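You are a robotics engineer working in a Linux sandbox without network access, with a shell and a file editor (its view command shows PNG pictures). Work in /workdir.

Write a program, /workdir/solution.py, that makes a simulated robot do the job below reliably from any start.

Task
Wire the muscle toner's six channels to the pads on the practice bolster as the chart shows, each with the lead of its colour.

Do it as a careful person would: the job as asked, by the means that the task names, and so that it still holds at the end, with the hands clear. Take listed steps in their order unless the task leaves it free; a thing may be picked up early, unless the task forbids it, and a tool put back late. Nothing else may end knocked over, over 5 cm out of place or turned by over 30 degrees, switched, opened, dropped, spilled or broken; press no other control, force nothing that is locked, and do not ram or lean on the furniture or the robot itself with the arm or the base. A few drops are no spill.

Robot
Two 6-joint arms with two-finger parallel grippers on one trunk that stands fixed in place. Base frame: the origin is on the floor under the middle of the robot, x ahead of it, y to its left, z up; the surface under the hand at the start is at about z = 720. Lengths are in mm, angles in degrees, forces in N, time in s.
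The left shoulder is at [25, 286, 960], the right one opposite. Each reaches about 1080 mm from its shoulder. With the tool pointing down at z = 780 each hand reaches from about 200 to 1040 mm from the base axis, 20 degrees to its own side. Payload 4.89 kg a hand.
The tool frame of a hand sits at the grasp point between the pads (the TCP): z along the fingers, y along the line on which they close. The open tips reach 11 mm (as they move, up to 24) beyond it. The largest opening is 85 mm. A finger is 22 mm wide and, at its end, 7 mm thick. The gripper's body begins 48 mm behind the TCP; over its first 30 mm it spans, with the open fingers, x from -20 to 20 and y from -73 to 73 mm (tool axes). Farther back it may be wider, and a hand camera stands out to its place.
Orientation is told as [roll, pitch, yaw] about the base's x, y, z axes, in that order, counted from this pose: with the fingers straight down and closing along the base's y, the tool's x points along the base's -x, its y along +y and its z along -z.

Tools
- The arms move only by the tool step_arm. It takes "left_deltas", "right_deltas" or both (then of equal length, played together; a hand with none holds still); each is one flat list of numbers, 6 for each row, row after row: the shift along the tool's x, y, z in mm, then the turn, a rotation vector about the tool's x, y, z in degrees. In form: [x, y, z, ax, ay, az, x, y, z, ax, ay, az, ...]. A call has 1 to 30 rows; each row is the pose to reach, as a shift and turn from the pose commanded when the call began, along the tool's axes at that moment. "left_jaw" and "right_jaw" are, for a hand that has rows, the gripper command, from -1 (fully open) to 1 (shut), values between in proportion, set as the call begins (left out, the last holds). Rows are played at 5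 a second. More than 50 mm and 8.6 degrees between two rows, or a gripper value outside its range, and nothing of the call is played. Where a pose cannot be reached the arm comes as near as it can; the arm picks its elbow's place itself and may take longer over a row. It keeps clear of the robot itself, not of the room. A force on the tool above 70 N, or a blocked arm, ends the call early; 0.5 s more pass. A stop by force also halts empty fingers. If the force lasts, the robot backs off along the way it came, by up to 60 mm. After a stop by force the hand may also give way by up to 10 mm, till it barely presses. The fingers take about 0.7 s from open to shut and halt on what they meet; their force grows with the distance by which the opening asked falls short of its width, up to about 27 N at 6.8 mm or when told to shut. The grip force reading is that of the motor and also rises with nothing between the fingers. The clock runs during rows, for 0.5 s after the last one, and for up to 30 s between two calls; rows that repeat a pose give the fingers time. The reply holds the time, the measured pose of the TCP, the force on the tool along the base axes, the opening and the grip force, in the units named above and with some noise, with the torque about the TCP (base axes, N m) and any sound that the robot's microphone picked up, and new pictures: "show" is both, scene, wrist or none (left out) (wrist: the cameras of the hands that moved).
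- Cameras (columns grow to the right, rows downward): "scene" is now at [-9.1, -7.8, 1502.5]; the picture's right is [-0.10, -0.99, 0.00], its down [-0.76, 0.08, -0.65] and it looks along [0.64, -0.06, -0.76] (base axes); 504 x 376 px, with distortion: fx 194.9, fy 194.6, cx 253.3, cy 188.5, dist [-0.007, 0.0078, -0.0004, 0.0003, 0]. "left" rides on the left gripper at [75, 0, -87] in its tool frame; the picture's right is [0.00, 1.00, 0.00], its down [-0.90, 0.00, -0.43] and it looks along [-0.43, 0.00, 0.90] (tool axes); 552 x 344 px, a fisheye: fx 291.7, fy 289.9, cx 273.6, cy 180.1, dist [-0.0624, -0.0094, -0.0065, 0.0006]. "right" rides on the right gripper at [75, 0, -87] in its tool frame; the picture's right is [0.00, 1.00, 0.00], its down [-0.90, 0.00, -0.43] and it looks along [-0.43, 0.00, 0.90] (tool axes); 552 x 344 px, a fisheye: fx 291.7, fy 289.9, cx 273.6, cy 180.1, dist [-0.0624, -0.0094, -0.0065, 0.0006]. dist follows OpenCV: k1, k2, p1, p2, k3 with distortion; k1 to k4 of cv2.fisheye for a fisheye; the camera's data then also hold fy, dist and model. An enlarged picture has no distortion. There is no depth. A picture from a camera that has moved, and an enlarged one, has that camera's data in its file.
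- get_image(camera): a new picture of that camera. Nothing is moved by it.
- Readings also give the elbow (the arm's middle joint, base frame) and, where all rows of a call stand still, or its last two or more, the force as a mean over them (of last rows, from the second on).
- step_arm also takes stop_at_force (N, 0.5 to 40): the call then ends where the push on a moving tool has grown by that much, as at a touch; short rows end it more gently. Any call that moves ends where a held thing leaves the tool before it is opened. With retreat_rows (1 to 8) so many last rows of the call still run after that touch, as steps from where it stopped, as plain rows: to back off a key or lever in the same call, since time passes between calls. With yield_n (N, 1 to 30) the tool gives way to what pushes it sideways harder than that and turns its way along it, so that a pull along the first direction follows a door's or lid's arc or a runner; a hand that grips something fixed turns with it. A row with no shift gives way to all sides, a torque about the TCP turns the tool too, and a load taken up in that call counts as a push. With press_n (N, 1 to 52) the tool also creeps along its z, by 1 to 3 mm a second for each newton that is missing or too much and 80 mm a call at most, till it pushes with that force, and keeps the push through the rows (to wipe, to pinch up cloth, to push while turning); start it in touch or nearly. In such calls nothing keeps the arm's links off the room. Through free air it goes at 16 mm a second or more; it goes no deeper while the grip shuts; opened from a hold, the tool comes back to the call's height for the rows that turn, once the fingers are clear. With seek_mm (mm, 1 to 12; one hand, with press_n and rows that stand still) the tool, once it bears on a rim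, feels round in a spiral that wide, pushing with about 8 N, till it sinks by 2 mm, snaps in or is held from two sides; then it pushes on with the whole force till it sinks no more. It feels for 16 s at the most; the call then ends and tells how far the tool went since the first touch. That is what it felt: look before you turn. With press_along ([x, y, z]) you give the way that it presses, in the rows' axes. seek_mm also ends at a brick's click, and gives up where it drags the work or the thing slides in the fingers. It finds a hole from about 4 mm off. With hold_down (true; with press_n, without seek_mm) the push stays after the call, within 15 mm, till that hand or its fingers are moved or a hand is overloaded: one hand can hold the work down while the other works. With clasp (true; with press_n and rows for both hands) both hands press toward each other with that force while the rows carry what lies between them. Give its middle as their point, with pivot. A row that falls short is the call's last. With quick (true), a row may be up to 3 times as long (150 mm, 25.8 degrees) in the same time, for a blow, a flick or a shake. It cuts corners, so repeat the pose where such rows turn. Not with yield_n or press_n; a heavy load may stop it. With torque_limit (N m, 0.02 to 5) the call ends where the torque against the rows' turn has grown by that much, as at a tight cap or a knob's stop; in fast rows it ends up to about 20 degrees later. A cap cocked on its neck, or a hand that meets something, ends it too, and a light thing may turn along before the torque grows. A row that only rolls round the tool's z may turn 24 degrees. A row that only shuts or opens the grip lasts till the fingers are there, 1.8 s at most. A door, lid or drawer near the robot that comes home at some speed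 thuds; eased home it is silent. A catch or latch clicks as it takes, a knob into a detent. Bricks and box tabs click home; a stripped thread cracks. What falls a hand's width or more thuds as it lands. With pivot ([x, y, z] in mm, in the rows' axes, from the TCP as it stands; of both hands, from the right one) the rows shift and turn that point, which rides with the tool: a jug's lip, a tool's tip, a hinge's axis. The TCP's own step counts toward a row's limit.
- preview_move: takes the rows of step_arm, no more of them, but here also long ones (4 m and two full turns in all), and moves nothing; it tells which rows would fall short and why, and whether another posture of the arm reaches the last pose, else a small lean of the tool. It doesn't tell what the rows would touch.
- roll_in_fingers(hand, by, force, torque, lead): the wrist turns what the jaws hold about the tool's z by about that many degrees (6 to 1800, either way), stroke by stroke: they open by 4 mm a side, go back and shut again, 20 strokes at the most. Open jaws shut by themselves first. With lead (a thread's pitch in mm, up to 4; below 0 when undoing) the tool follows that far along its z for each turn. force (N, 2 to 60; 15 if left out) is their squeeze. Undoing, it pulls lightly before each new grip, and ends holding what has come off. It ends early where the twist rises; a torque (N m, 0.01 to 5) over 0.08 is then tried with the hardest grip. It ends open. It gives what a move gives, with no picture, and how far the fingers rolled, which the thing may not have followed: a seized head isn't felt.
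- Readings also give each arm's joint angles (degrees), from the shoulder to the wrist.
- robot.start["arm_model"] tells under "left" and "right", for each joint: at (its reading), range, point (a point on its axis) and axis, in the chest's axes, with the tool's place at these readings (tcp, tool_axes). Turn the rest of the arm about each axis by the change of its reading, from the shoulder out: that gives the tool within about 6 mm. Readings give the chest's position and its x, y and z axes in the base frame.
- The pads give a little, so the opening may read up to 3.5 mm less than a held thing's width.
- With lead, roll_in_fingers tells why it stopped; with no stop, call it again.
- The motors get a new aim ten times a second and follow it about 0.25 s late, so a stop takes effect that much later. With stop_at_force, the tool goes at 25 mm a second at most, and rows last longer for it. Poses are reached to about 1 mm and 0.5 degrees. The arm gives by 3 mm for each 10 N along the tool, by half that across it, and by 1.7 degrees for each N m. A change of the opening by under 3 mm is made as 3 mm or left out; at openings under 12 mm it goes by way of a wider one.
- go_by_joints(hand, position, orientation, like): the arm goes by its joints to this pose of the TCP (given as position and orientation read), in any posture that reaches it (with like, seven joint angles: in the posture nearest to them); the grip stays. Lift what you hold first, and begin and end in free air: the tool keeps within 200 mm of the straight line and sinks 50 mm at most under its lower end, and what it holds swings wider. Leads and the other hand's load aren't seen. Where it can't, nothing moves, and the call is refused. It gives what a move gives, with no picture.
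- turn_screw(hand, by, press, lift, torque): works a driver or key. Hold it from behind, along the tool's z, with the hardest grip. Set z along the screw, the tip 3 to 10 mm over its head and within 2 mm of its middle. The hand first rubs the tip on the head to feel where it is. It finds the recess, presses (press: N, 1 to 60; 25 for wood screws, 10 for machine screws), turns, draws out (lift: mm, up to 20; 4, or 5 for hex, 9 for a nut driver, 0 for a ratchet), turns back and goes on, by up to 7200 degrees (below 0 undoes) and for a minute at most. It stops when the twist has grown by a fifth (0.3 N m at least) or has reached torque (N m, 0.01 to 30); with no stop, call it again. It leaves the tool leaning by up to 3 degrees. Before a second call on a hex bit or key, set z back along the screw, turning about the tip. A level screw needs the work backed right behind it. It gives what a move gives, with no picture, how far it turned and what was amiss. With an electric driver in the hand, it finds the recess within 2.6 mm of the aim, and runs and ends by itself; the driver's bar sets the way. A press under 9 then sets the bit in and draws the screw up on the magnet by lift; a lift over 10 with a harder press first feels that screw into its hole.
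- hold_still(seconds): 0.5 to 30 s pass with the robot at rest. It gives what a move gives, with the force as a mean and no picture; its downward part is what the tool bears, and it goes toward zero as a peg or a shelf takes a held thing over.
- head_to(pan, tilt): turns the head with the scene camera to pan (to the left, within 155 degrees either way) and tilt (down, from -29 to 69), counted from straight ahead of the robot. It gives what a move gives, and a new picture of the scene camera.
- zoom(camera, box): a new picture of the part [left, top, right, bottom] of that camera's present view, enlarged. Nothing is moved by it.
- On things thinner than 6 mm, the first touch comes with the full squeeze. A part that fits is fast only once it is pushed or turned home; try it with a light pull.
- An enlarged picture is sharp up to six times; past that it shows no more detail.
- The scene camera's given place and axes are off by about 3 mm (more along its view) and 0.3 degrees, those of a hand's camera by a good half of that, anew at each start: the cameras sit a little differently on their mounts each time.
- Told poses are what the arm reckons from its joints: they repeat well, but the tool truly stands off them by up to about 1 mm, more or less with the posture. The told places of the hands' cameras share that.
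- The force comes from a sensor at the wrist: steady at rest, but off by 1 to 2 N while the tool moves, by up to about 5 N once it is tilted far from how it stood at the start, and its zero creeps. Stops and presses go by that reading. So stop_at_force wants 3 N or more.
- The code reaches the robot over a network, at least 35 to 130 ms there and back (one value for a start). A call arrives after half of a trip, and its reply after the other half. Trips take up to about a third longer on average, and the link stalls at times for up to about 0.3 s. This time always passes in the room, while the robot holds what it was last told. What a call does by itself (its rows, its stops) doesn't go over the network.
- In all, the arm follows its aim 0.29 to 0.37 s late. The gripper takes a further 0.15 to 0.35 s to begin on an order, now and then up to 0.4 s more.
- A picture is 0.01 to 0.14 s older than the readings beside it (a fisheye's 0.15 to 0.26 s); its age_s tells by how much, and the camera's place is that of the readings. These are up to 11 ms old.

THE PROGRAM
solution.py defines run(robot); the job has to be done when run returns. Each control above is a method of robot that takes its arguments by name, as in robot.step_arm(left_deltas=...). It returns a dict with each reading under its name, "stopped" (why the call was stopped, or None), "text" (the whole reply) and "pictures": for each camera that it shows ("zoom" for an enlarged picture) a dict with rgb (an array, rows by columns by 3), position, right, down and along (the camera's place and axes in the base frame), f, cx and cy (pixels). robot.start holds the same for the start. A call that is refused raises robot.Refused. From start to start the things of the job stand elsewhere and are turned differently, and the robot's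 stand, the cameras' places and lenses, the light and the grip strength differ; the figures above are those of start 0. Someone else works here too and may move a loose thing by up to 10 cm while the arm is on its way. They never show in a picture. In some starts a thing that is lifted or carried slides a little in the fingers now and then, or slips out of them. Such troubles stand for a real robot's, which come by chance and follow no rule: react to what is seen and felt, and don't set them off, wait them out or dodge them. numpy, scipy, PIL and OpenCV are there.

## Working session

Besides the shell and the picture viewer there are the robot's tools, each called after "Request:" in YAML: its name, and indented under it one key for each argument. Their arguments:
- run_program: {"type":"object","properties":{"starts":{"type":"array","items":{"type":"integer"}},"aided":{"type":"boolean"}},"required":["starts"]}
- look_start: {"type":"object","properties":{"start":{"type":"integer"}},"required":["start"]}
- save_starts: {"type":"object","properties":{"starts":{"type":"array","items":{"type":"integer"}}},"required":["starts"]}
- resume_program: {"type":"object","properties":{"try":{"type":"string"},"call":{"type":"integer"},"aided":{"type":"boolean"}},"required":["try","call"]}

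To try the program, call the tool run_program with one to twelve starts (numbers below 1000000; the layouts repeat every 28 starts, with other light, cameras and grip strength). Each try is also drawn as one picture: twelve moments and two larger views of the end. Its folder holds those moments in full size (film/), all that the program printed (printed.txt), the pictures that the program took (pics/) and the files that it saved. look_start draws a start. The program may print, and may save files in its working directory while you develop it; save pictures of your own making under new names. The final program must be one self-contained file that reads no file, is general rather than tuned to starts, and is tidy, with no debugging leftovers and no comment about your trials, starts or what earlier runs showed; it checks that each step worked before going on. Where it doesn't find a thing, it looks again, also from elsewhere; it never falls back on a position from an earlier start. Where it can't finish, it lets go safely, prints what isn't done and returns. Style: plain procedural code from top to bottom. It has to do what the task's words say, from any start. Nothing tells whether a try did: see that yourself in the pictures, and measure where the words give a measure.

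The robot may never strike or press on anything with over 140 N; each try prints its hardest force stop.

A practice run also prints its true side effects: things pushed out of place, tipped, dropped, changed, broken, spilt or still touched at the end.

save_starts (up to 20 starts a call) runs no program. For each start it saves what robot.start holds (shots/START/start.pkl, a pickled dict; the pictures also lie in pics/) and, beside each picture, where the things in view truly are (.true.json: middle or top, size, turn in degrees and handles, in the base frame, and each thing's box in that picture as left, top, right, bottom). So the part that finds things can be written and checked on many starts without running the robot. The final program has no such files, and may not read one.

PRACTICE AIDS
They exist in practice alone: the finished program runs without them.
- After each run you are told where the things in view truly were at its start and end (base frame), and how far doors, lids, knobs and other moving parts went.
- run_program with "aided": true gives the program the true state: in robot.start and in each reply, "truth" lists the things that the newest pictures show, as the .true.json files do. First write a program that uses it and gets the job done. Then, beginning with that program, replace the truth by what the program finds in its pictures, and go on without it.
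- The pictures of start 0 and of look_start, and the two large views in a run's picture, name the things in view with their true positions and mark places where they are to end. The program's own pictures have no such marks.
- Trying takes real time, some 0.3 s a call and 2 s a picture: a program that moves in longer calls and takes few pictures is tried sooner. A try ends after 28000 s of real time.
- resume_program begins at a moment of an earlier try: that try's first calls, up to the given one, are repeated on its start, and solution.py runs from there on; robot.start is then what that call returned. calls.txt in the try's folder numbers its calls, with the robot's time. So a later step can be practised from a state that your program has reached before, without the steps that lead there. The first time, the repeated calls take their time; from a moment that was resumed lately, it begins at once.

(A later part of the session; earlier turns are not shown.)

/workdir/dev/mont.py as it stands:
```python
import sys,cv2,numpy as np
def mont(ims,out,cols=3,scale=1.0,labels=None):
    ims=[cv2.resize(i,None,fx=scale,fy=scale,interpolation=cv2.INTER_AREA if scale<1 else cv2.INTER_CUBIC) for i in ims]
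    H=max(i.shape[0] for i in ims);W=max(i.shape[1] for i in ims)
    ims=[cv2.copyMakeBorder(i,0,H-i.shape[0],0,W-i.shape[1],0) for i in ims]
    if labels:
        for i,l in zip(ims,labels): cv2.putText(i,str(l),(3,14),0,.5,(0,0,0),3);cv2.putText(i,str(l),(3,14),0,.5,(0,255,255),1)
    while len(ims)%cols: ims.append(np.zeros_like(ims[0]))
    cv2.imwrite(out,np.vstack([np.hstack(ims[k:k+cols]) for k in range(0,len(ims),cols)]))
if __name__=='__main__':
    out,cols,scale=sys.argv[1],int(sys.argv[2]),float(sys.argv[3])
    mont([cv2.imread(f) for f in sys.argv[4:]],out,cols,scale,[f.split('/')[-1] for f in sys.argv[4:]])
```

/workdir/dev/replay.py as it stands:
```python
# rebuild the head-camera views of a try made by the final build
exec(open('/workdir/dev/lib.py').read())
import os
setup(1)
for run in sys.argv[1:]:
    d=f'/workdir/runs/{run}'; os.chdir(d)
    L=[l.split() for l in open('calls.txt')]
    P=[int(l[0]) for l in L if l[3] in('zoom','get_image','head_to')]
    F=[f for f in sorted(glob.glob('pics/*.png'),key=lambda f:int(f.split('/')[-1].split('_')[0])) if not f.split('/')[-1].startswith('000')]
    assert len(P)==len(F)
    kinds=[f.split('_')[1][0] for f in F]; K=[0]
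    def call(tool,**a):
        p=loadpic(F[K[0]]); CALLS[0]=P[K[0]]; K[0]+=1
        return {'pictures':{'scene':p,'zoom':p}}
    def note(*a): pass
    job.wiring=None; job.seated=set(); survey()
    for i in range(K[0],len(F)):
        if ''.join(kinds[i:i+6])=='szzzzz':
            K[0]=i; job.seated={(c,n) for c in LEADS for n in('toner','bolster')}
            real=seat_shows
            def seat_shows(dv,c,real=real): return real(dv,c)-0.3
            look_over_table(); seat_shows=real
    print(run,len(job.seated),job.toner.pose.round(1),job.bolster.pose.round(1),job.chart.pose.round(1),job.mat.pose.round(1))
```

Request:
run_program:
  starts: [77319,608238,816447,566245,131608,629487,161453,408232,769816,47659]

```text
start 77319: the program ran to its end; ended at 3687 s after 1305 calls; force stops 0; side effects: none; picture: runs/076_start77319/film.png
truly, at the start (base frame, mm): red toner lead middle [815.0, -329.0, 724.0]; red toner plug middle [657.0, -204.0, 726.0], turned 51.0 degrees; red toner plug middle [696.0, -253.0, 726.0], turned 48.0 degrees; blue toner lead middle [665.0, -290.0, 724.0]; blue toner plug middle [515.0, -164.0, 726.0], turned 57.0 degrees; blue toner plug middle [542.0, -210.0, 726.0], turned 54.0 degrees; yellow toner lead middle [860.0, -268.0, 722.0]; yellow toner plug middle [712.0, -130.0, 726.0], turned 50.0 degrees; yellow toner plug middle [744.0, -185.0, 726.0], turned 49.0 degrees; green toner lead middle [665.0, -323.0, 722.0]; green toner plug middle [491.0, -224.0, 726.0], turned 56.0 degrees; green toner plug middle [534.0, -268.0, 726.0], turned 63.0 degrees; purple toner lead middle [764.0, -229.0, 723.0]; purple toner plug middle [622.0, -84.0, 726.0], turned 47.0 degrees; purple toner plug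 middle [655.0, -144.0, 726.0], turned 47.0 degrees; orange toner lead middle [708.0, -219.0, 723.0]
truly, at the end (base frame, mm): red toner lead middle [838.0, 277.0, 772.0]; red toner plug middle [1088.0, 402.0, 756.0], turned 35.0 degrees; red toner plug middle [629.0, 78.0, 742.0], turned -23.0 degrees; blue toner lead middle [838.0, 349.0, 733.0]; blue toner plug middle [1052.0, 379.0, 756.0], turned -146.0 degrees; blue toner plug middle [778.0, 235.0, 776.0], turned -130.0 degrees; yellow toner lead middle [758.0, 315.0, 739.0]; yellow toner plug middle [1016.0, 356.0, 756.0], turned -146.0 degrees; yellow toner plug middle [659.0, 95.0, 776.0], turned -130.0 degrees; green toner lead middle [793.0, 315.0, 747.0]; green toner plug middle [980.0, 331.0, 756.0], turned -146.0 degrees; green toner plug middle [748.0, 200.0, 776.0], turned -130.0 degrees; purple toner lead middle [702.0, 270.0, 742.0]; purple toner plug middle [945.0, 307.0, 756.0], turned -146.0 degrees; purple toner plug middle [629.0, 61.0, 776.0], turned 173.0 degrees; orange toner lead middle [688.0, 291.0, 716.0]
Setback: a hand was held up on its way.
Setback: the left hand was held up on its way.
Setback: the red lead is not seen where it can be taken.
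Setback: the red lead is not seen where it can be taken.
Setback: the left hand was held up on its way.
Setback: the red lead is not seen where it can be taken.
Not done: the red lead is not in the bolster.

start 608238: the program ran to its end; ended at 1360 s after 611 calls; force stops 1, the hardest at 70 N; side effects: none; picture: runs/076_start608238/film.png
truly, at the start (base frame, mm): red toner lead middle [677.0, -251.0, 724.0]; red toner plug middle [531.0, -117.0, 726.0], turned 49.0 degrees; red toner plug middle [562.0, -173.0, 726.0], turned 49.0 degrees; blue toner lead middle [609.0, -321.0, 722.0]; blue toner plug middle [488.0, -160.0, 726.0], turned 40.0 degrees; blue toner plug middle [510.0, -220.0, 726.0], turned 40.0 degrees; yellow toner lead middle [790.0, -271.0, 722.0]; yellow toner plug middle [637.0, -139.0, 726.0], turned 52.0 degrees; yellow toner plug middle [672.0, -193.0, 726.0], turned 52.0 degrees; green toner lead middle [670.0, -492.0, 722.0]; green toner plug middle [550.0, -331.0, 726.0], turned 39.0 degrees; green toner plug middle [571.0, -391.0, 726.0], turned 39.0 degrees; purple toner lead middle [737.0, -311.0, 722.0]; purple toner plug middle [609.0, -156.0, 726.0], turned 42.0 degrees; purple toner plug middle [632.0, -216.0, 726.0], turned 45.0 degrees; orange toner lead middle [758.0, -387.0, 723.0]
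truly, at the end (base frame, mm): red toner lead middle [789.0, 302.0, 734.0]; red toner plug middle [695.0, 114.0, 776.0], turned -133.0 degrees; blue toner lead middle [789.0, 312.0, 734.0]; blue toner plug middle [758.0, 181.0, 776.0], turned -133.0 degrees; yellow toner lead middle [686.0, 275.0, 738.0]; yellow toner plug middle [631.0, 48.0, 776.0], turned -129.0 degrees; green toner lead middle [735.0, 270.0, 745.0]; green toner plug middle [726.0, 148.0, 776.0], turned -133.0 degrees; purple toner lead middle [629.0, 229.0, 739.0]; purple toner plug middle [870.0, 273.0, 756.0], turned -134.0 degrees; purple toner plug middle [599.0, 15.0, 776.0], turned -135.0 degrees; orange toner lead middle [676.0, 210.0, 744.0]; orange toner plug middle [840.0, 241.0, 756.0], turned -134.0 degrees; orange toner plug middle [662.0, 82.0, 776.0], turned -133.0 degrees
All six channels are wired as the chart shows.

start 816447: the program ran to its end; ended at 1362 s after 628 calls; force stops 0; side effects: none; picture: runs/076_start816447/film.png
truly, at the start (base frame, mm): red toner lead middle [753.0, -277.0, 723.0]; red toner plug middle [609.0, -133.0, 726.0], turned 44.0 degrees; red toner plug middle [644.0, -195.0, 726.0], turned 40.0 degrees; blue toner lead middle [691.0, -335.0, 722.0]; blue toner plug middle [549.0, -193.0, 726.0], turned 48.0 degrees; blue toner plug middle [579.0, -249.0, 726.0], turned 48.0 degrees; yellow toner lead middle [813.0, -238.0, 722.0]; yellow toner plug middle [677.0, -89.0, 726.0], turned 45.0 degrees; yellow toner plug middle [705.0, -147.0, 726.0], turned 45.0 degrees; green toner lead middle [719.0, -471.0, 722.0]; green toner plug middle [597.0, -311.0, 726.0], turned 40.0 degrees; green toner plug middle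 [620.0, -371.0, 726.0], turned 40.0 degrees; purple toner lead middle [776.0, -272.0, 723.0]; purple toner plug middle [656.0, -112.0, 726.0], turned 47.0 degrees; purple toner plug middle [685.0, -164.0, 726.0], turned 30.0 degrees; orange toner lead middle [694.0, -276.0, 722.0]
truly, at the end (base frame, mm): red toner lead middle [793.0, 355.0, 735.0]; red toner plug middle [739.0, 147.0, 776.0], turned -127.0 degrees; blue toner lead middle [822.0, 346.0, 733.0]; blue toner plug middle [795.0, 220.0, 776.0], turned -127.0 degrees; yellow toner lead middle [748.0, 293.0, 749.0]; yellow toner plug middle [683.0, 74.0, 776.0], turned -127.0 degrees; green toner lead middle [787.0, 317.0, 740.0]; green toner plug middle [766.0, 184.0, 776.0], turned -127.0 degrees; purple toner lead middle [683.0, 271.0, 733.0]; purple toner plug middle [656.0, 38.0, 776.0], turned -128.0 degrees; purple toner plug middle [910.0, 319.0, 756.0], turned -134.0 degrees; orange toner lead middle [712.0, 233.0, 741.0]; orange toner plug middle [879.0, 288.0, 756.0], turned -134.0 degrees; orange toner plug middle [711.0, 110.0, 776.0], turned -127.0 degrees
All six channels are wired as the chart shows.

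start 566245: the program ran to its end; ended at 1361 s after 627 calls; force stops 0; side effects: none; picture: runs/076_start566245/film.png
truly, at the start (base frame, mm): red toner lead middle [706.0, -300.0, 723.0]; red toner plug middle [561.0, -153.0, 726.0], turned 47.0 degrees; red toner plug middle [602.0, -216.0, 726.0], turned 40.0 degrees; blue toner lead middle [563.0, -345.0, 723.0]; blue toner plug middle [501.0, -157.0, 726.0], turned 20.0 degrees; blue toner plug middle [502.0, -221.0, 726.0], turned 20.0 degrees; yellow toner lead middle [783.0, -280.0, 722.0]; yellow toner plug middle [642.0, -138.0, 726.0], turned 46.0 degrees; yellow toner plug middle [669.0, -194.0, 726.0], turned 47.0 degrees; green toner lead middle [719.0, -449.0, 722.0]; green toner plug middle [554.0, -334.0, 726.0], turned 58.0 degrees; green toner plug middle [594.0, -384.0, 726.0], turned 58.0 degrees; purple toner lead middle [753.0, -306.0, 728.0]; purple toner plug middle [613.0, -161.0, 726.0], turned 43.0 degrees; purple toner plug middle [646.0, -215.0, 726.0], turned 44.0 degrees; orange toner lead middle [807.0, -384.0, 727.0]
truly, at the end (base frame, mm): red toner lead middle [774.0, 314.0, 739.0]; red toner plug middle [702.0, 119.0, 776.0], turned -134.0 degrees; blue toner lead middle [784.0, 291.0, 736.0]; blue toner plug middle [957.0, 368.0, 756.0], turned -131.0 degrees; blue toner plug middle [767.0, 183.0, 776.0], turned -135.0 degrees; yellow toner lead middle [684.0, 278.0, 739.0]; yellow toner plug middle [929.0, 336.0, 756.0], turned -131.0 degrees; yellow toner plug middle [637.0, 54.0, 776.0], turned -134.0 degrees; green toner lead middle [737.0, 255.0, 734.0]; green toner plug middle [899.0, 304.0, 756.0], turned -132.0 degrees;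 green toner plug middle [735.0, 151.0, 776.0], turned -135.0 degrees; purple toner lead middle [631.0, 225.0, 738.0]; purple toner plug middle [871.0, 271.0, 756.0], turned -131.0 degrees; purple toner plug middle [604.0, 21.0, 776.0], turned 45.0 degrees; orange toner lead middle [676.0, 191.0, 755.0]; orange toner plug middle [843.0, 239.0, 756.0], turned -131.0 degrees
All six channels are wired as the chart shows.

start 131608: the program ran to its end; ended at 1377 s after 624 calls; force stops 0; side effects: none; picture: runs/076_start131608/film.png
truly, at the start (base frame, mm): red toner lead middle [704.0, -281.0, 724.0]; red toner plug middle [548.0, -149.0, 726.0], turned 51.0 degrees; red toner plug middle [588.0, -210.0, 726.0], turned 42.0 degrees; blue toner lead middle [684.0, -409.0, 724.0]; blue toner plug middle [548.0, -265.0, 726.0], turned 49.0 degrees; blue toner plug middle [568.0, -322.0, 726.0], turned 49.0 degrees; yellow toner lead middle [819.0, -325.0, 724.0]; yellow toner plug middle [692.0, -186.0, 726.0], turned 74.0 degrees; yellow toner plug middle [744.0, -223.0, 726.0], turned 74.0 degrees; green toner lead middle [602.0, -345.0, 723.0]; green toner plug middle [456.0, -209.0, 726.0], turned 46.0 degrees; green toner plug middle [486.0, -262.0, 726.0], turned 47.0 degrees; purple toner lead middle [713.0, -322.0, 723.0]; purple toner plug middle [616.0, -137.0, 726.0], turned 39.0 degrees; purple toner plug middle [654.0, -214.0, 727.0], turned 5.0 degrees; orange toner lead middle [703.0, -379.0, 723.0]
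truly, at the end (base frame, mm): red toner lead middle [790.0, 316.0, 732.0]; red toner plug middle [1005.0, 394.0, 756.0], turned -134.0 degrees; red toner plug middle [709.0, 118.0, 776.0], turned -136.0 degrees; blue toner lead middle [795.0, 359.0, 743.0]; blue toner plug middle [775.0, 182.0, 776.0], turned -145.0 degrees; blue toner plug middle [975.0, 364.0, 756.0], turned -134.0 degrees; yellow toner lead middle [752.0, 272.0, 738.0]; yellow toner plug middle [945.0, 332.0, 756.0], turned -134.0 degrees; yellow toner plug middle [643.0, 55.0, 776.0], turned -136.0 degrees; green toner lead middle [703.0, 322.0, 734.0]; green toner plug middle [915.0, 302.0, 756.0], turned -134.0 degrees; green toner plug middle [742.0, 150.0, 776.0], turned 38.0 degrees; purple toner lead middle [644.0, 236.0, 737.0]; purple toner plug middle [885.0, 271.0, 756.0], turned -134.0 degrees; purple toner plug middle [611.0, 21.0, 776.0], turned -135.0 degrees; orange toner lead middle [705.0, 229.0, 747.0]
All six channels are wired as the chart shows.

start 629487: the program ran to its end; ended at 3235 s after 1139 calls; force stops 1, the hardest at 70 N; side effects: none; picture: runs/076_start629487/film.png
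truly, at the start (base frame, mm): red toner lead middle [722.0, -262.0, 722.0]; red toner plug middle [577.0, -122.0, 726.0], turned 49.0 degrees; red toner plug middle [609.0, -177.0, 726.0], turned 49.0 degrees; blue toner lead middle [622.0, -207.0, 725.0]; blue toner plug middle [449.0, -116.0, 726.0], turned 65.0 degrees; blue toner plug middle [494.0, -161.0, 726.0], turned 64.0 degrees; yellow toner lead middle [790.0, -214.0, 722.0]; yellow toner plug middle [652.0, -63.0, 726.0], turned 45.0 degrees; yellow toner plug middle [691.0, -118.0, 726.0], turned 41.0 degrees; green toner lead middle [686.0, -350.0, 722.0]; green toner plug middle [527.0, -234.0, 726.0], turned 55.0 degrees; green toner plug middle [559.0, -281.0, 726.0], turned 58.0 degrees; purple toner lead middle [729.0, -216.0, 725.0]; purple toner plug middle [589.0, -77.0, 726.0], turned -124.0 degrees; purple toner plug middle [613.0, -132.0, 726.0], turned -126.0 degrees; orange toner lead middle [691.0, -292.0, 723.0]
truly, at the end (base frame, mm): red toner lead middle [783.0, 331.0, 766.0]; red toner plug middle [555.0, 111.0, 778.0], turned 112.0 degrees; red toner plug middle [1005.0, 463.0, 756.0], turned 44.0 degrees; blue toner lead middle [778.0, 371.0, 739.0]; blue toner plug middle [973.0, 435.0, 756.0], turned -138.0 degrees; blue toner plug middle [749.0, 270.0, 776.0], turned -134.0 degrees; yellow toner lead middle [686.0, 355.0, 730.0]; yellow toner plug middle [941.0, 407.0, 756.0], turned -138.0 degrees; yellow toner plug middle [620.0, 138.0, 776.0], turned -133.0 degrees; green toner lead middle [732.0, 348.0, 745.0]; green toner plug middle [909.0, 377.0, 756.0], turned -138.0 degrees; green toner plug middle [717.0, 236.0, 776.0], turned -135.0 degrees; purple toner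 lead middle [632.0, 314.0, 731.0]; purple toner plug middle [877.0, 349.0, 756.0], turned 42.0 degrees; purple toner plug middle [589.0, 105.0, 776.0], turned 45.0 degrees; orange toner lead middle [659.0, 283.0, 747.0]
Setback: the red lead did not come between the fingers.
Setback: the red lead did not come between the fingers.
Setback: the red lead did not come between the fingers.
Setback: the red lead did not come between the fingers.
Setback: the red lead is not seen where it can be taken.
Setback: the red lead is not seen where it can be taken.
Not done: the red lead is not in the bolster.

start 161453: the program ran to its end; ended at 1366 s after 613 calls; force stops 1, the hardest at 70 N; side effects: none; picture: runs/076_start161453/film.png
truly, at the start (base frame, mm): red toner lead middle [716.0, -264.0, 722.0]; red toner plug middle [582.0, -114.0, 726.0], turned 45.0 degrees; red toner plug middle [609.0, -171.0, 726.0], turned 45.0 degrees; blue toner lead middle [661.0, -310.0, 723.0]; blue toner plug middle [522.0, -168.0, 726.0], turned 41.0 degrees; blue toner plug middle [547.0, -222.0, 726.0], turned 48.0 degrees; yellow toner lead middle [825.0, -215.0, 724.0]; yellow toner plug middle [682.0, -75.0, 726.0], turned -137.0 degrees; yellow toner plug middle [711.0, -131.0, 726.0], turned -127.0 degrees; green toner lead middle [569.0, -325.0, 722.0]; green toner plug middle [436.0, -174.0, 726.0], turned 44.0 degrees; green toner plug middle [463.0, -231.0, 726.0], turned 44.0 degrees; purple toner lead middle [758.0, -219.0, 722.0]; purple toner plug middle [613.0, -85.0, 726.0], turned 46.0 degrees; purple toner plug middle [640.0, -135.0, 726.0], turned 52.0 degrees; orange toner lead middle [685.0, -296.0, 723.0]
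truly, at the end (base frame, mm): red toner lead middle [801.0, 380.0, 737.0]; red toner plug middle [712.0, 177.0, 776.0], turned -135.0 degrees; blue toner lead middle [821.0, 375.0, 740.0]; blue toner plug middle [776.0, 243.0, 776.0], turned -134.0 degrees; yellow toner lead middle [712.0, 327.0, 749.0]; yellow toner plug middle [647.0, 112.0, 776.0], turned -135.0 degrees; green toner lead middle [759.0, 334.0, 733.0]; green toner plug middle [744.0, 210.0, 776.0], turned -135.0 degrees; purple toner lead middle [679.0, 287.0, 755.0]; purple toner plug middle [614.0, 80.0, 776.0], turned -136.0 degrees; orange toner lead middle [676.0, 287.0, 735.0]; orange toner plug middle [855.0, 321.0, 756.0], turned -142.0 degrees; orange toner plug middle [679.0, 145.0, 776.0], turned -135.0 degrees
All six channels are wired as the chart shows.

start 408232: the program ran to its end; ended at 1519 s after 694 calls; force stops 1, the hardest at 70 N; side effects: none; picture: runs/076_start408232/film.png
truly, at the start (base frame, mm): red toner lead middle [652.0, -213.0, 723.0]; red toner plug middle [501.0, -88.0, 726.0], turned 51.0 degrees; red toner plug middle [535.0, -142.0, 726.0], turned 51.0 degrees; blue toner lead middle [752.0, -462.0, 723.0]; blue toner plug middle [599.0, -340.0, 726.0], turned 55.0 degrees; blue toner plug middle [627.0, -385.0, 726.0], turned 56.0 degrees; yellow toner lead middle [795.0, -301.0, 723.0]; yellow toner plug middle [666.0, -144.0, 726.0], turned 41.0 degrees; yellow toner plug middle [692.0, -207.0, 726.0], turned 49.0 degrees; green toner lead middle [586.0, -366.0, 722.0]; green toner plug middle [462.0, -208.0, 726.0], turned 47.0 degrees; green toner plug middle [492.0, -264.0, 726.0], turned 47.0 degrees; purple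 toner lead middle [751.0, -303.0, 723.0]; purple toner plug middle [620.0, -154.0, 726.0], turned 40.0 degrees; purple toner plug middle [641.0, -208.0, 726.0], turned 45.0 degrees; orange toner lead middle [738.0, -401.0, 723.0]
truly, at the end (base frame, mm): red toner lead middle [804.0, 296.0, 739.0]; red toner plug middle [998.0, 393.0, 756.0], turned -134.0 degrees; red toner plug middle [696.0, 122.0, 776.0], turned -136.0 degrees; blue toner lead middle [788.0, 329.0, 747.0]; blue toner plug middle [968.0, 363.0, 756.0], turned -134.0 degrees; blue toner plug middle [763.0, 185.0, 776.0], turned -137.0 degrees; yellow toner lead middle [718.0, 268.0, 743.0]; yellow toner plug middle [938.0, 332.0, 756.0], turned -134.0 degrees; yellow toner plug middle [629.0, 59.0, 776.0], turned -136.0 degrees; green toner lead middle [739.0, 257.0, 733.0]; green toner plug middle [909.0, 300.0, 756.0], turned -134.0 degrees; green toner plug middle [729.0, 153.0, 776.0], turned -137.0 degrees; purple toner lead middle [634.0, 240.0, 735.0]; purple toner plug middle [879.0, 270.0, 756.0], turned -134.0 degrees; purple toner plug middle [595.0, 28.0, 776.0], turned -136.0 degrees; orange toner lead middle [684.0, 216.0, 751.0]
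truly, parts that move: reception desk till top drawer slides from 0 (shut) to 368 (open) mm: 0 at the start, 0 to 0 on the way, 0 at the end
All six channels are wired as the chart shows.

start 769816: the program ran to its end; ended at 1457 s after 657 calls; force stops 0; side effects: none; picture: runs/076_start769816/film.png
truly, at the start (base frame, mm): red toner lead middle [779.0, -328.0, 722.0]; red toner plug middle [640.0, -184.0, 726.0], turned 46.0 degrees; red toner plug middle [668.0, -240.0, 726.0], turned 51.0 degrees; blue toner lead middle [673.0, -284.0, 723.0]; blue toner plug middle [528.0, -148.0, 726.0], turned 48.0 degrees; blue toner plug middle [557.0, -200.0, 726.0], turned 46.0 degrees; yellow toner lead middle [902.0, -233.0, 722.0]; yellow toner plug middle [721.0, -143.0, 726.0], turned 66.0 degrees; yellow toner plug middle [768.0, -186.0, 726.0], turned 66.0 degrees; green toner lead middle [607.0, -230.0, 726.0]; green toner plug middle [510.0, -70.0, 726.0], turned 65.0 degrees; green toner plug middle [556.0, -115.0, 726.0], turned 66.0 degrees; purple toner lead middle [791.0, -242.0, 722.0]; purple toner plug middle [644.0, -104.0, 726.0], turned 49.0 degrees; purple toner plug middle [676.0, -159.0, 726.0], turned 49.0 degrees; orange toner lead middle [734.0, -316.0, 726.0]
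truly, at the end (base frame, mm): red toner lead middle [817.0, 348.0, 732.0]; red toner plug middle [748.0, 134.0, 776.0], turned -135.0 degrees; blue toner lead middle [832.0, 359.0, 742.0]; blue toner plug middle [813.0, 199.0, 776.0], turned -135.0 degrees; yellow toner lead middle [753.0, 294.0, 737.0]; yellow toner plug middle [683.0, 69.0, 776.0], turned -135.0 degrees; green toner lead middle [816.0, 308.0, 737.0]; green toner plug middle [940.0, 342.0, 756.0], turned -137.0 degrees; green toner plug middle [781.0, 166.0, 776.0], turned -135.0 degrees; purple toner lead middle [693.0, 256.0, 736.0]; purple toner plug middle [909.0, 312.0, 756.0], turned -137.0 degrees; purple toner plug middle [650.0, 37.0, 776.0], turned -135.0 degrees; orange toner lead middle [698.0, 248.0, 742.0]; orange toner plug middle [877.0, 284.0, 756.0], turned -137.0 degrees; orange toner plug middle [715.0, 102.0, 776.0], turned -135.0 degrees
All six channels are wired as the chart shows.

start 47659: the program ran to its end; ended at 2271 s after 1051 calls; force stops 1, the hardest at 70 N; side effects: none; picture: runs/076_start47659/film.png
truly, at the start (base frame, mm): red toner lead middle [802.0, -453.0, 723.0]; red toner plug middle [642.0, -334.0, 726.0], turned 52.0 degrees; red toner plug middle [678.0, -383.0, 726.0], turned 58.0 degrees; blue toner lead middle [755.0, -476.0, 724.0]; blue toner plug middle [565.0, -411.0, 726.0], turned 69.0 degrees; blue toner plug middle [618.0, -441.0, 727.0], turned 65.0 degrees; yellow toner lead middle [866.0, -331.0, 724.0]; yellow toner plug middle [683.0, -255.0, 726.0], turned 72.0 degrees; yellow toner plug middle [734.0, -293.0, 726.0], turned 72.0 degrees; green toner lead middle [634.0, -417.0, 722.0];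 green toner plug middle [486.0, -282.0, 726.0], turned 51.0 degrees; green toner plug middle [517.0, -336.0, 726.0], turned 51.0 degrees; purple toner lead middle [702.0, -275.0, 723.0]; purple toner plug middle [551.0, -147.0, 726.0], turned 53.0 degrees; purple toner plug middle [586.0, -200.0, 726.0], turned 53.0 degrees; orange toner lead middle [727.0, -384.0, 724.0]
truly, at the end (base frame, mm): red toner lead middle [793.0, 235.0, 736.0]; red toner plug middle [715.0, 35.0, 776.0], turned -137.0 degrees; blue toner lead middle [814.0, 233.0, 742.0]; blue toner plug middle [782.0, 98.0, 776.0], turned -137.0 degrees; yellow toner lead middle [763.0, 114.0, 761.0]; yellow toner plug middle [648.0, -28.0, 776.0], turned -136.0 degrees; green toner lead middle [759.0, 178.0, 733.0]; green toner plug middle [917.0, 229.0, 756.0], turned -137.0 degrees; green toner plug middle [749.0, 66.0, 776.0], turned -136.0 degrees; purple toner lead middle [665.0, 147.0, 740.0]; purple toner plug middle [886.0, 199.0, 756.0], turned -137.0 degrees; purple toner plug middle [615.0, -60.0, 776.0], turned -136.0 degrees; orange toner lead middle [646.0, 165.0, 725.0]; orange toner plug middle [855.0, 169.0, 756.0], turned -137.0 degrees; orange toner plug middle [682.0, 2.0, 776.0], turned 44.0 degrees
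Setback: a hand was held up on its way.
Setback: the left hand was held up on its way.
Setback: the left hand was held up on its way.
Setback: a hand was held up on its way.
Setback: the left hand was held up on its way.
Setback: the left hand was held up on its way.
Setback: the yellow lead did not come between the fingers.
Setback: the right hand was held up on its way.
Setback: a hand was held up on its way.
Setback: the yellow lead is not seen where it can be taken.
Setback: the orange lead did not come between the fingers.
All six channels are wired as the chart shows.
```

```bash
cd /workdir; for d in runs/076*; do echo $d $(stat -c %y $d/printed.txt | cut -c12-19); done; (OMP_NUM_THREADS=1 nohup python dev/replay.py 076_start77319 076_start47659 > /tmp/r1.txt 2>&1 &) ; (OMP_NUM_THREADS=1 nohup python dev/replay.py 076_start629487 > /tmp/r2.txt 2>&1 &); cat > dev/rounds.py <<'E'
import sys,glob,cv2
sys.path.insert(0,'/workdir/dev')
from mont import mont
ims=[];lab=[]
r=sys.argv[2]; k=int(sys.argv[3]) if len(sys.argv)>3 else 3
L=[l.split() for l in open(f'/workdir/runs/{r}/calls.txt')]
P=[int(l[0]) for l in L if l[3] in('zoom','get_image','head_to')]
F=[f for f in sorted(glob.glob(f'/workdir/runs/{r}/pics/*.png'),key=lambda f:int(f.split('/')[-1].split('_')[0])) if not f.split('/')[-1].startswith('000')]
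K=''.join(f.split('_')[-1][0] for f in F)
for i in range(len(F)):
    if K[i:i+6]=='szzzzz': ims.append(cv2.imread(F[i+k])); lab.append(P[i+5])
mont(ims,sys.argv[1],5,0.75,lab)
E
python dev/rounds.py v/e1.png 076_start77319; python dev/rounds.py v/e2.png 076_start629487
```

```text
runs/076_start131608 04:57:49
runs/076_start161453 04:52:22
runs/076_start408232 05:00:06
runs/076_start47659 05:27:00
runs/076_start566245 04:55:29
runs/076_start608238 04:54:03
runs/076_start629487 06:10:56
runs/076_start769816 04:56:33
runs/076_start77319 06:31:53
runs/076_start816447 04:54:20
```

View /workdir/v/e1.png

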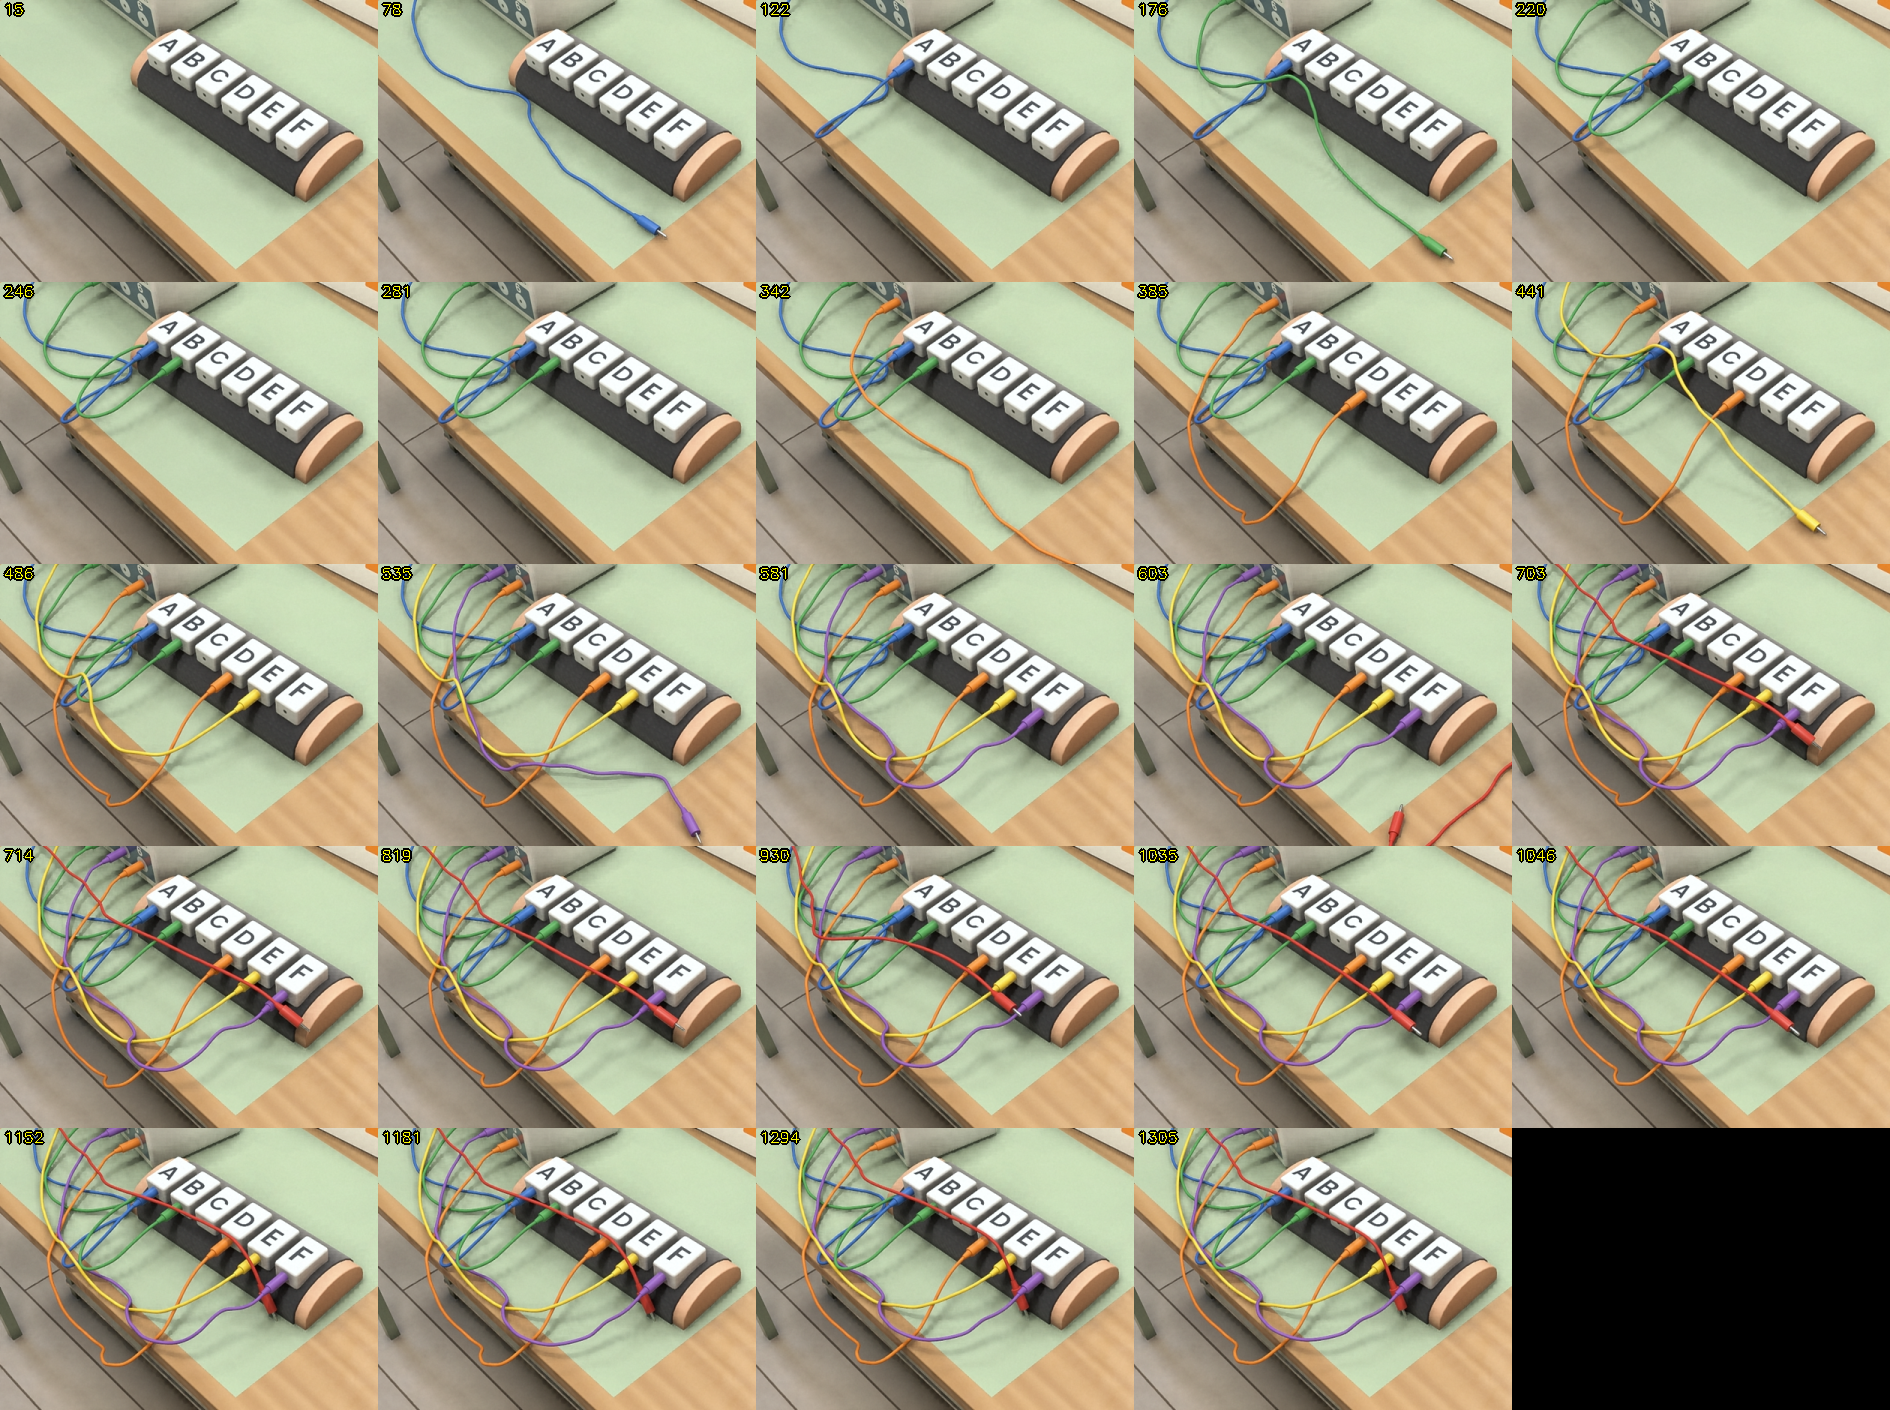

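View /workdir/v/e2.png

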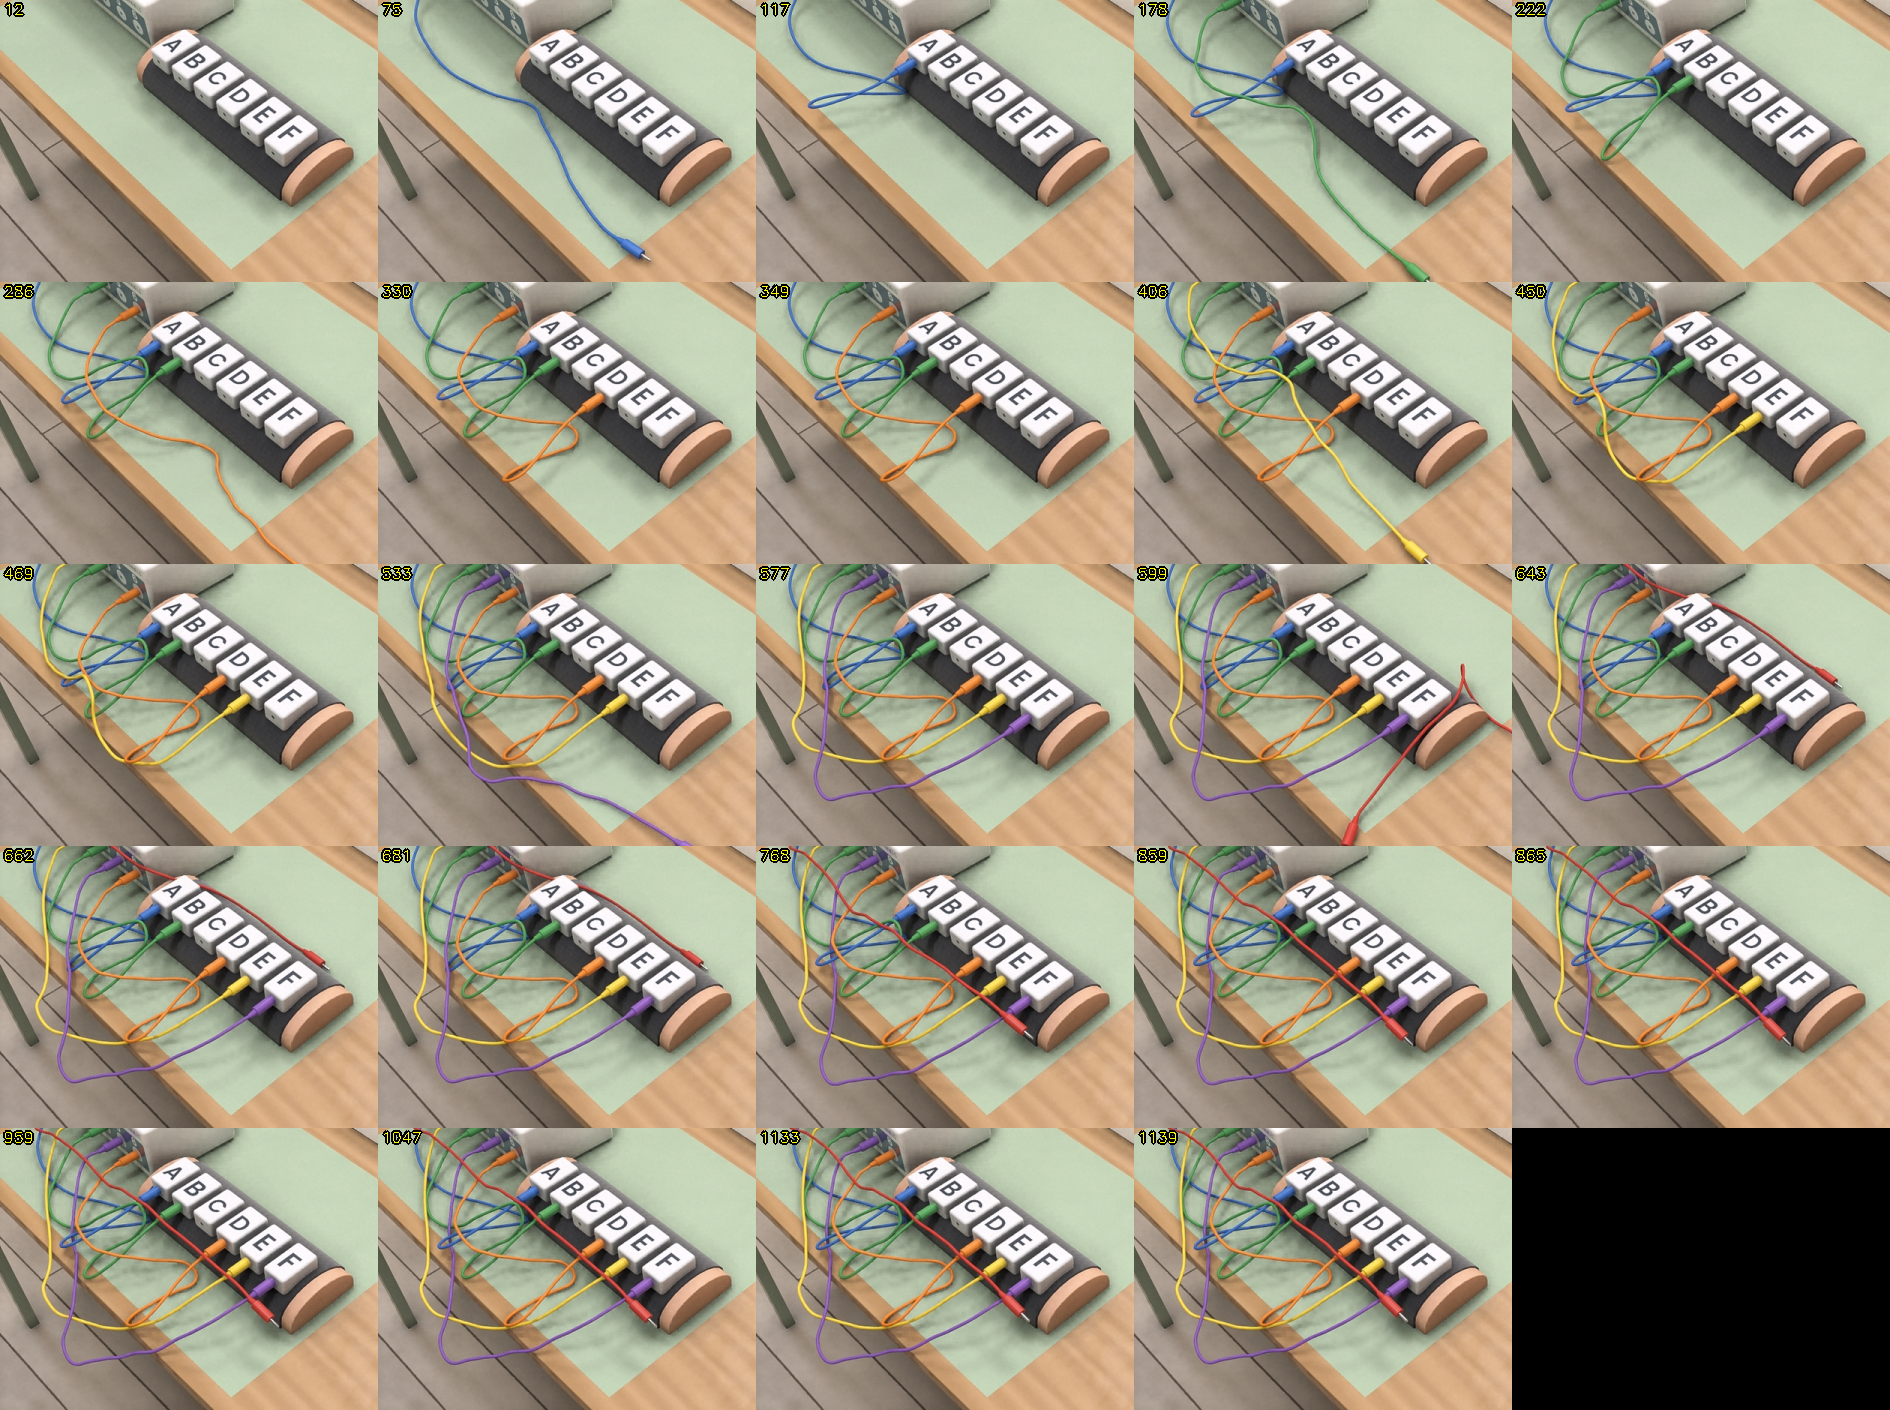

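```bash
cd /workdir; cat /tmp/r1.txt /tmp/r2.txt; cat > dev/seg.py <<'E'
import sys,glob,cv2
sys.path.insert(0,'/workdir/dev')
from mont import mont
ims=[];lab=[]
for a in sys.argv[1:]:
    r,lo,hi=a.split(':'); lo=int(lo); hi=int(hi)
    L=[l.split() for l in open(f'/workdir/runs/{r}/calls.txt')]
    P=[int(l[0]) for l in L if l[3] in('zoom','get_image','head_to')]
    F=[f for f in sorted(glob.glob(f'/workdir/runs/{r}/pics/*.png'),key=lambda f:int(f.split('/')[-1].split('_')[0])) if not f.split('/')[-1].startswith('000')]
    K=''.join(f.split('_')[-1][0] for f in F)
    for i in range(len(F)):
        if lo<=P[i]<=hi:
            if K[i] in 'lr': ims.append(cv2.imread(F[i])); lab.append(f'{P[i]}{K[i]}')
            if K[i-5:i+1]=='szzzzz': ims+= [cv2.imread(F[i])]; lab+=[P[i]]
    print(r,' '.join(f"{l[0]}:{l[1]}{l[3][0]}" for l in L[lo-1:hi]))
mont(ims,'/workdir/v/b.png',4,0.85,lab)
E
python dev/seg.py 076_start77319:220:281 076_start629487:330:349 076_start629487:450:469
```

```text
076_start77319 220:491.9z 221:503.0s 222:504.5s 223:504.6g 224:507.8s 225:509.1s 226:511.1s 227:512.3s 228:513.2s 229:514.9s 230:516.8s 231:521.7s 232:526.1s 233:530.0s 234:534.0s 235:535.1s 236:536.7s 237:538.4s 238:540.0s 239:541.3s 240:545.0s 241:545.2g 242:545.3z 243:545.5z 244:545.6z 245:545.7z 246:545.9z 247:558.1s 248:559.4s 249:559.5g 250:563.2s 251:564.6s 252:566.5s 253:568.2s 254:569.1s 255:571.1s 256:573.0s 257:575.3s 258:581.2s 259:582.8s 260:582.9g 261:584.7s 262:586.5s 263:588.6s 264:590.9s 265:592.2s 266:598.2s 267:603.0s 268:604.2s 269:605.9s 270:607.8s 271:609.3s 272:611.4s 273:613.0s 274:614.3s 275:618.0s 276:618.2g 277:618.3z 278:618.5z 279:618.6z 280:618.7z 281:618.8z
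076_start629487 330:740.0z 331:751.5s 332:753.0s 333:753.1g 334:756.5s 335:758.0s 336:759.9s 337:761.0s 338:761.8s 339:764.1s 340:766.7s 341:768.2s 342:769.5s 343:774.8s 344:774.9g 345:774.9z 346:775.0z 347:775.1z 348:775.1z 349:775.2z
076_start629487 450:1004.0z 451:1015.3s 452:1016.8s 453:1016.8g 454:1020.1s 455:1021.4s 456:1023.1s 457:1024.3s 458:1025.2s 459:1027.3s 460:1029.8s 461:1031.3s 462:1032.6s 463:1038.1s 464:1038.1g 465:1038.2z 466:1038.2z 467:1038.4z 468:1038.4z 469:1038.5z
```

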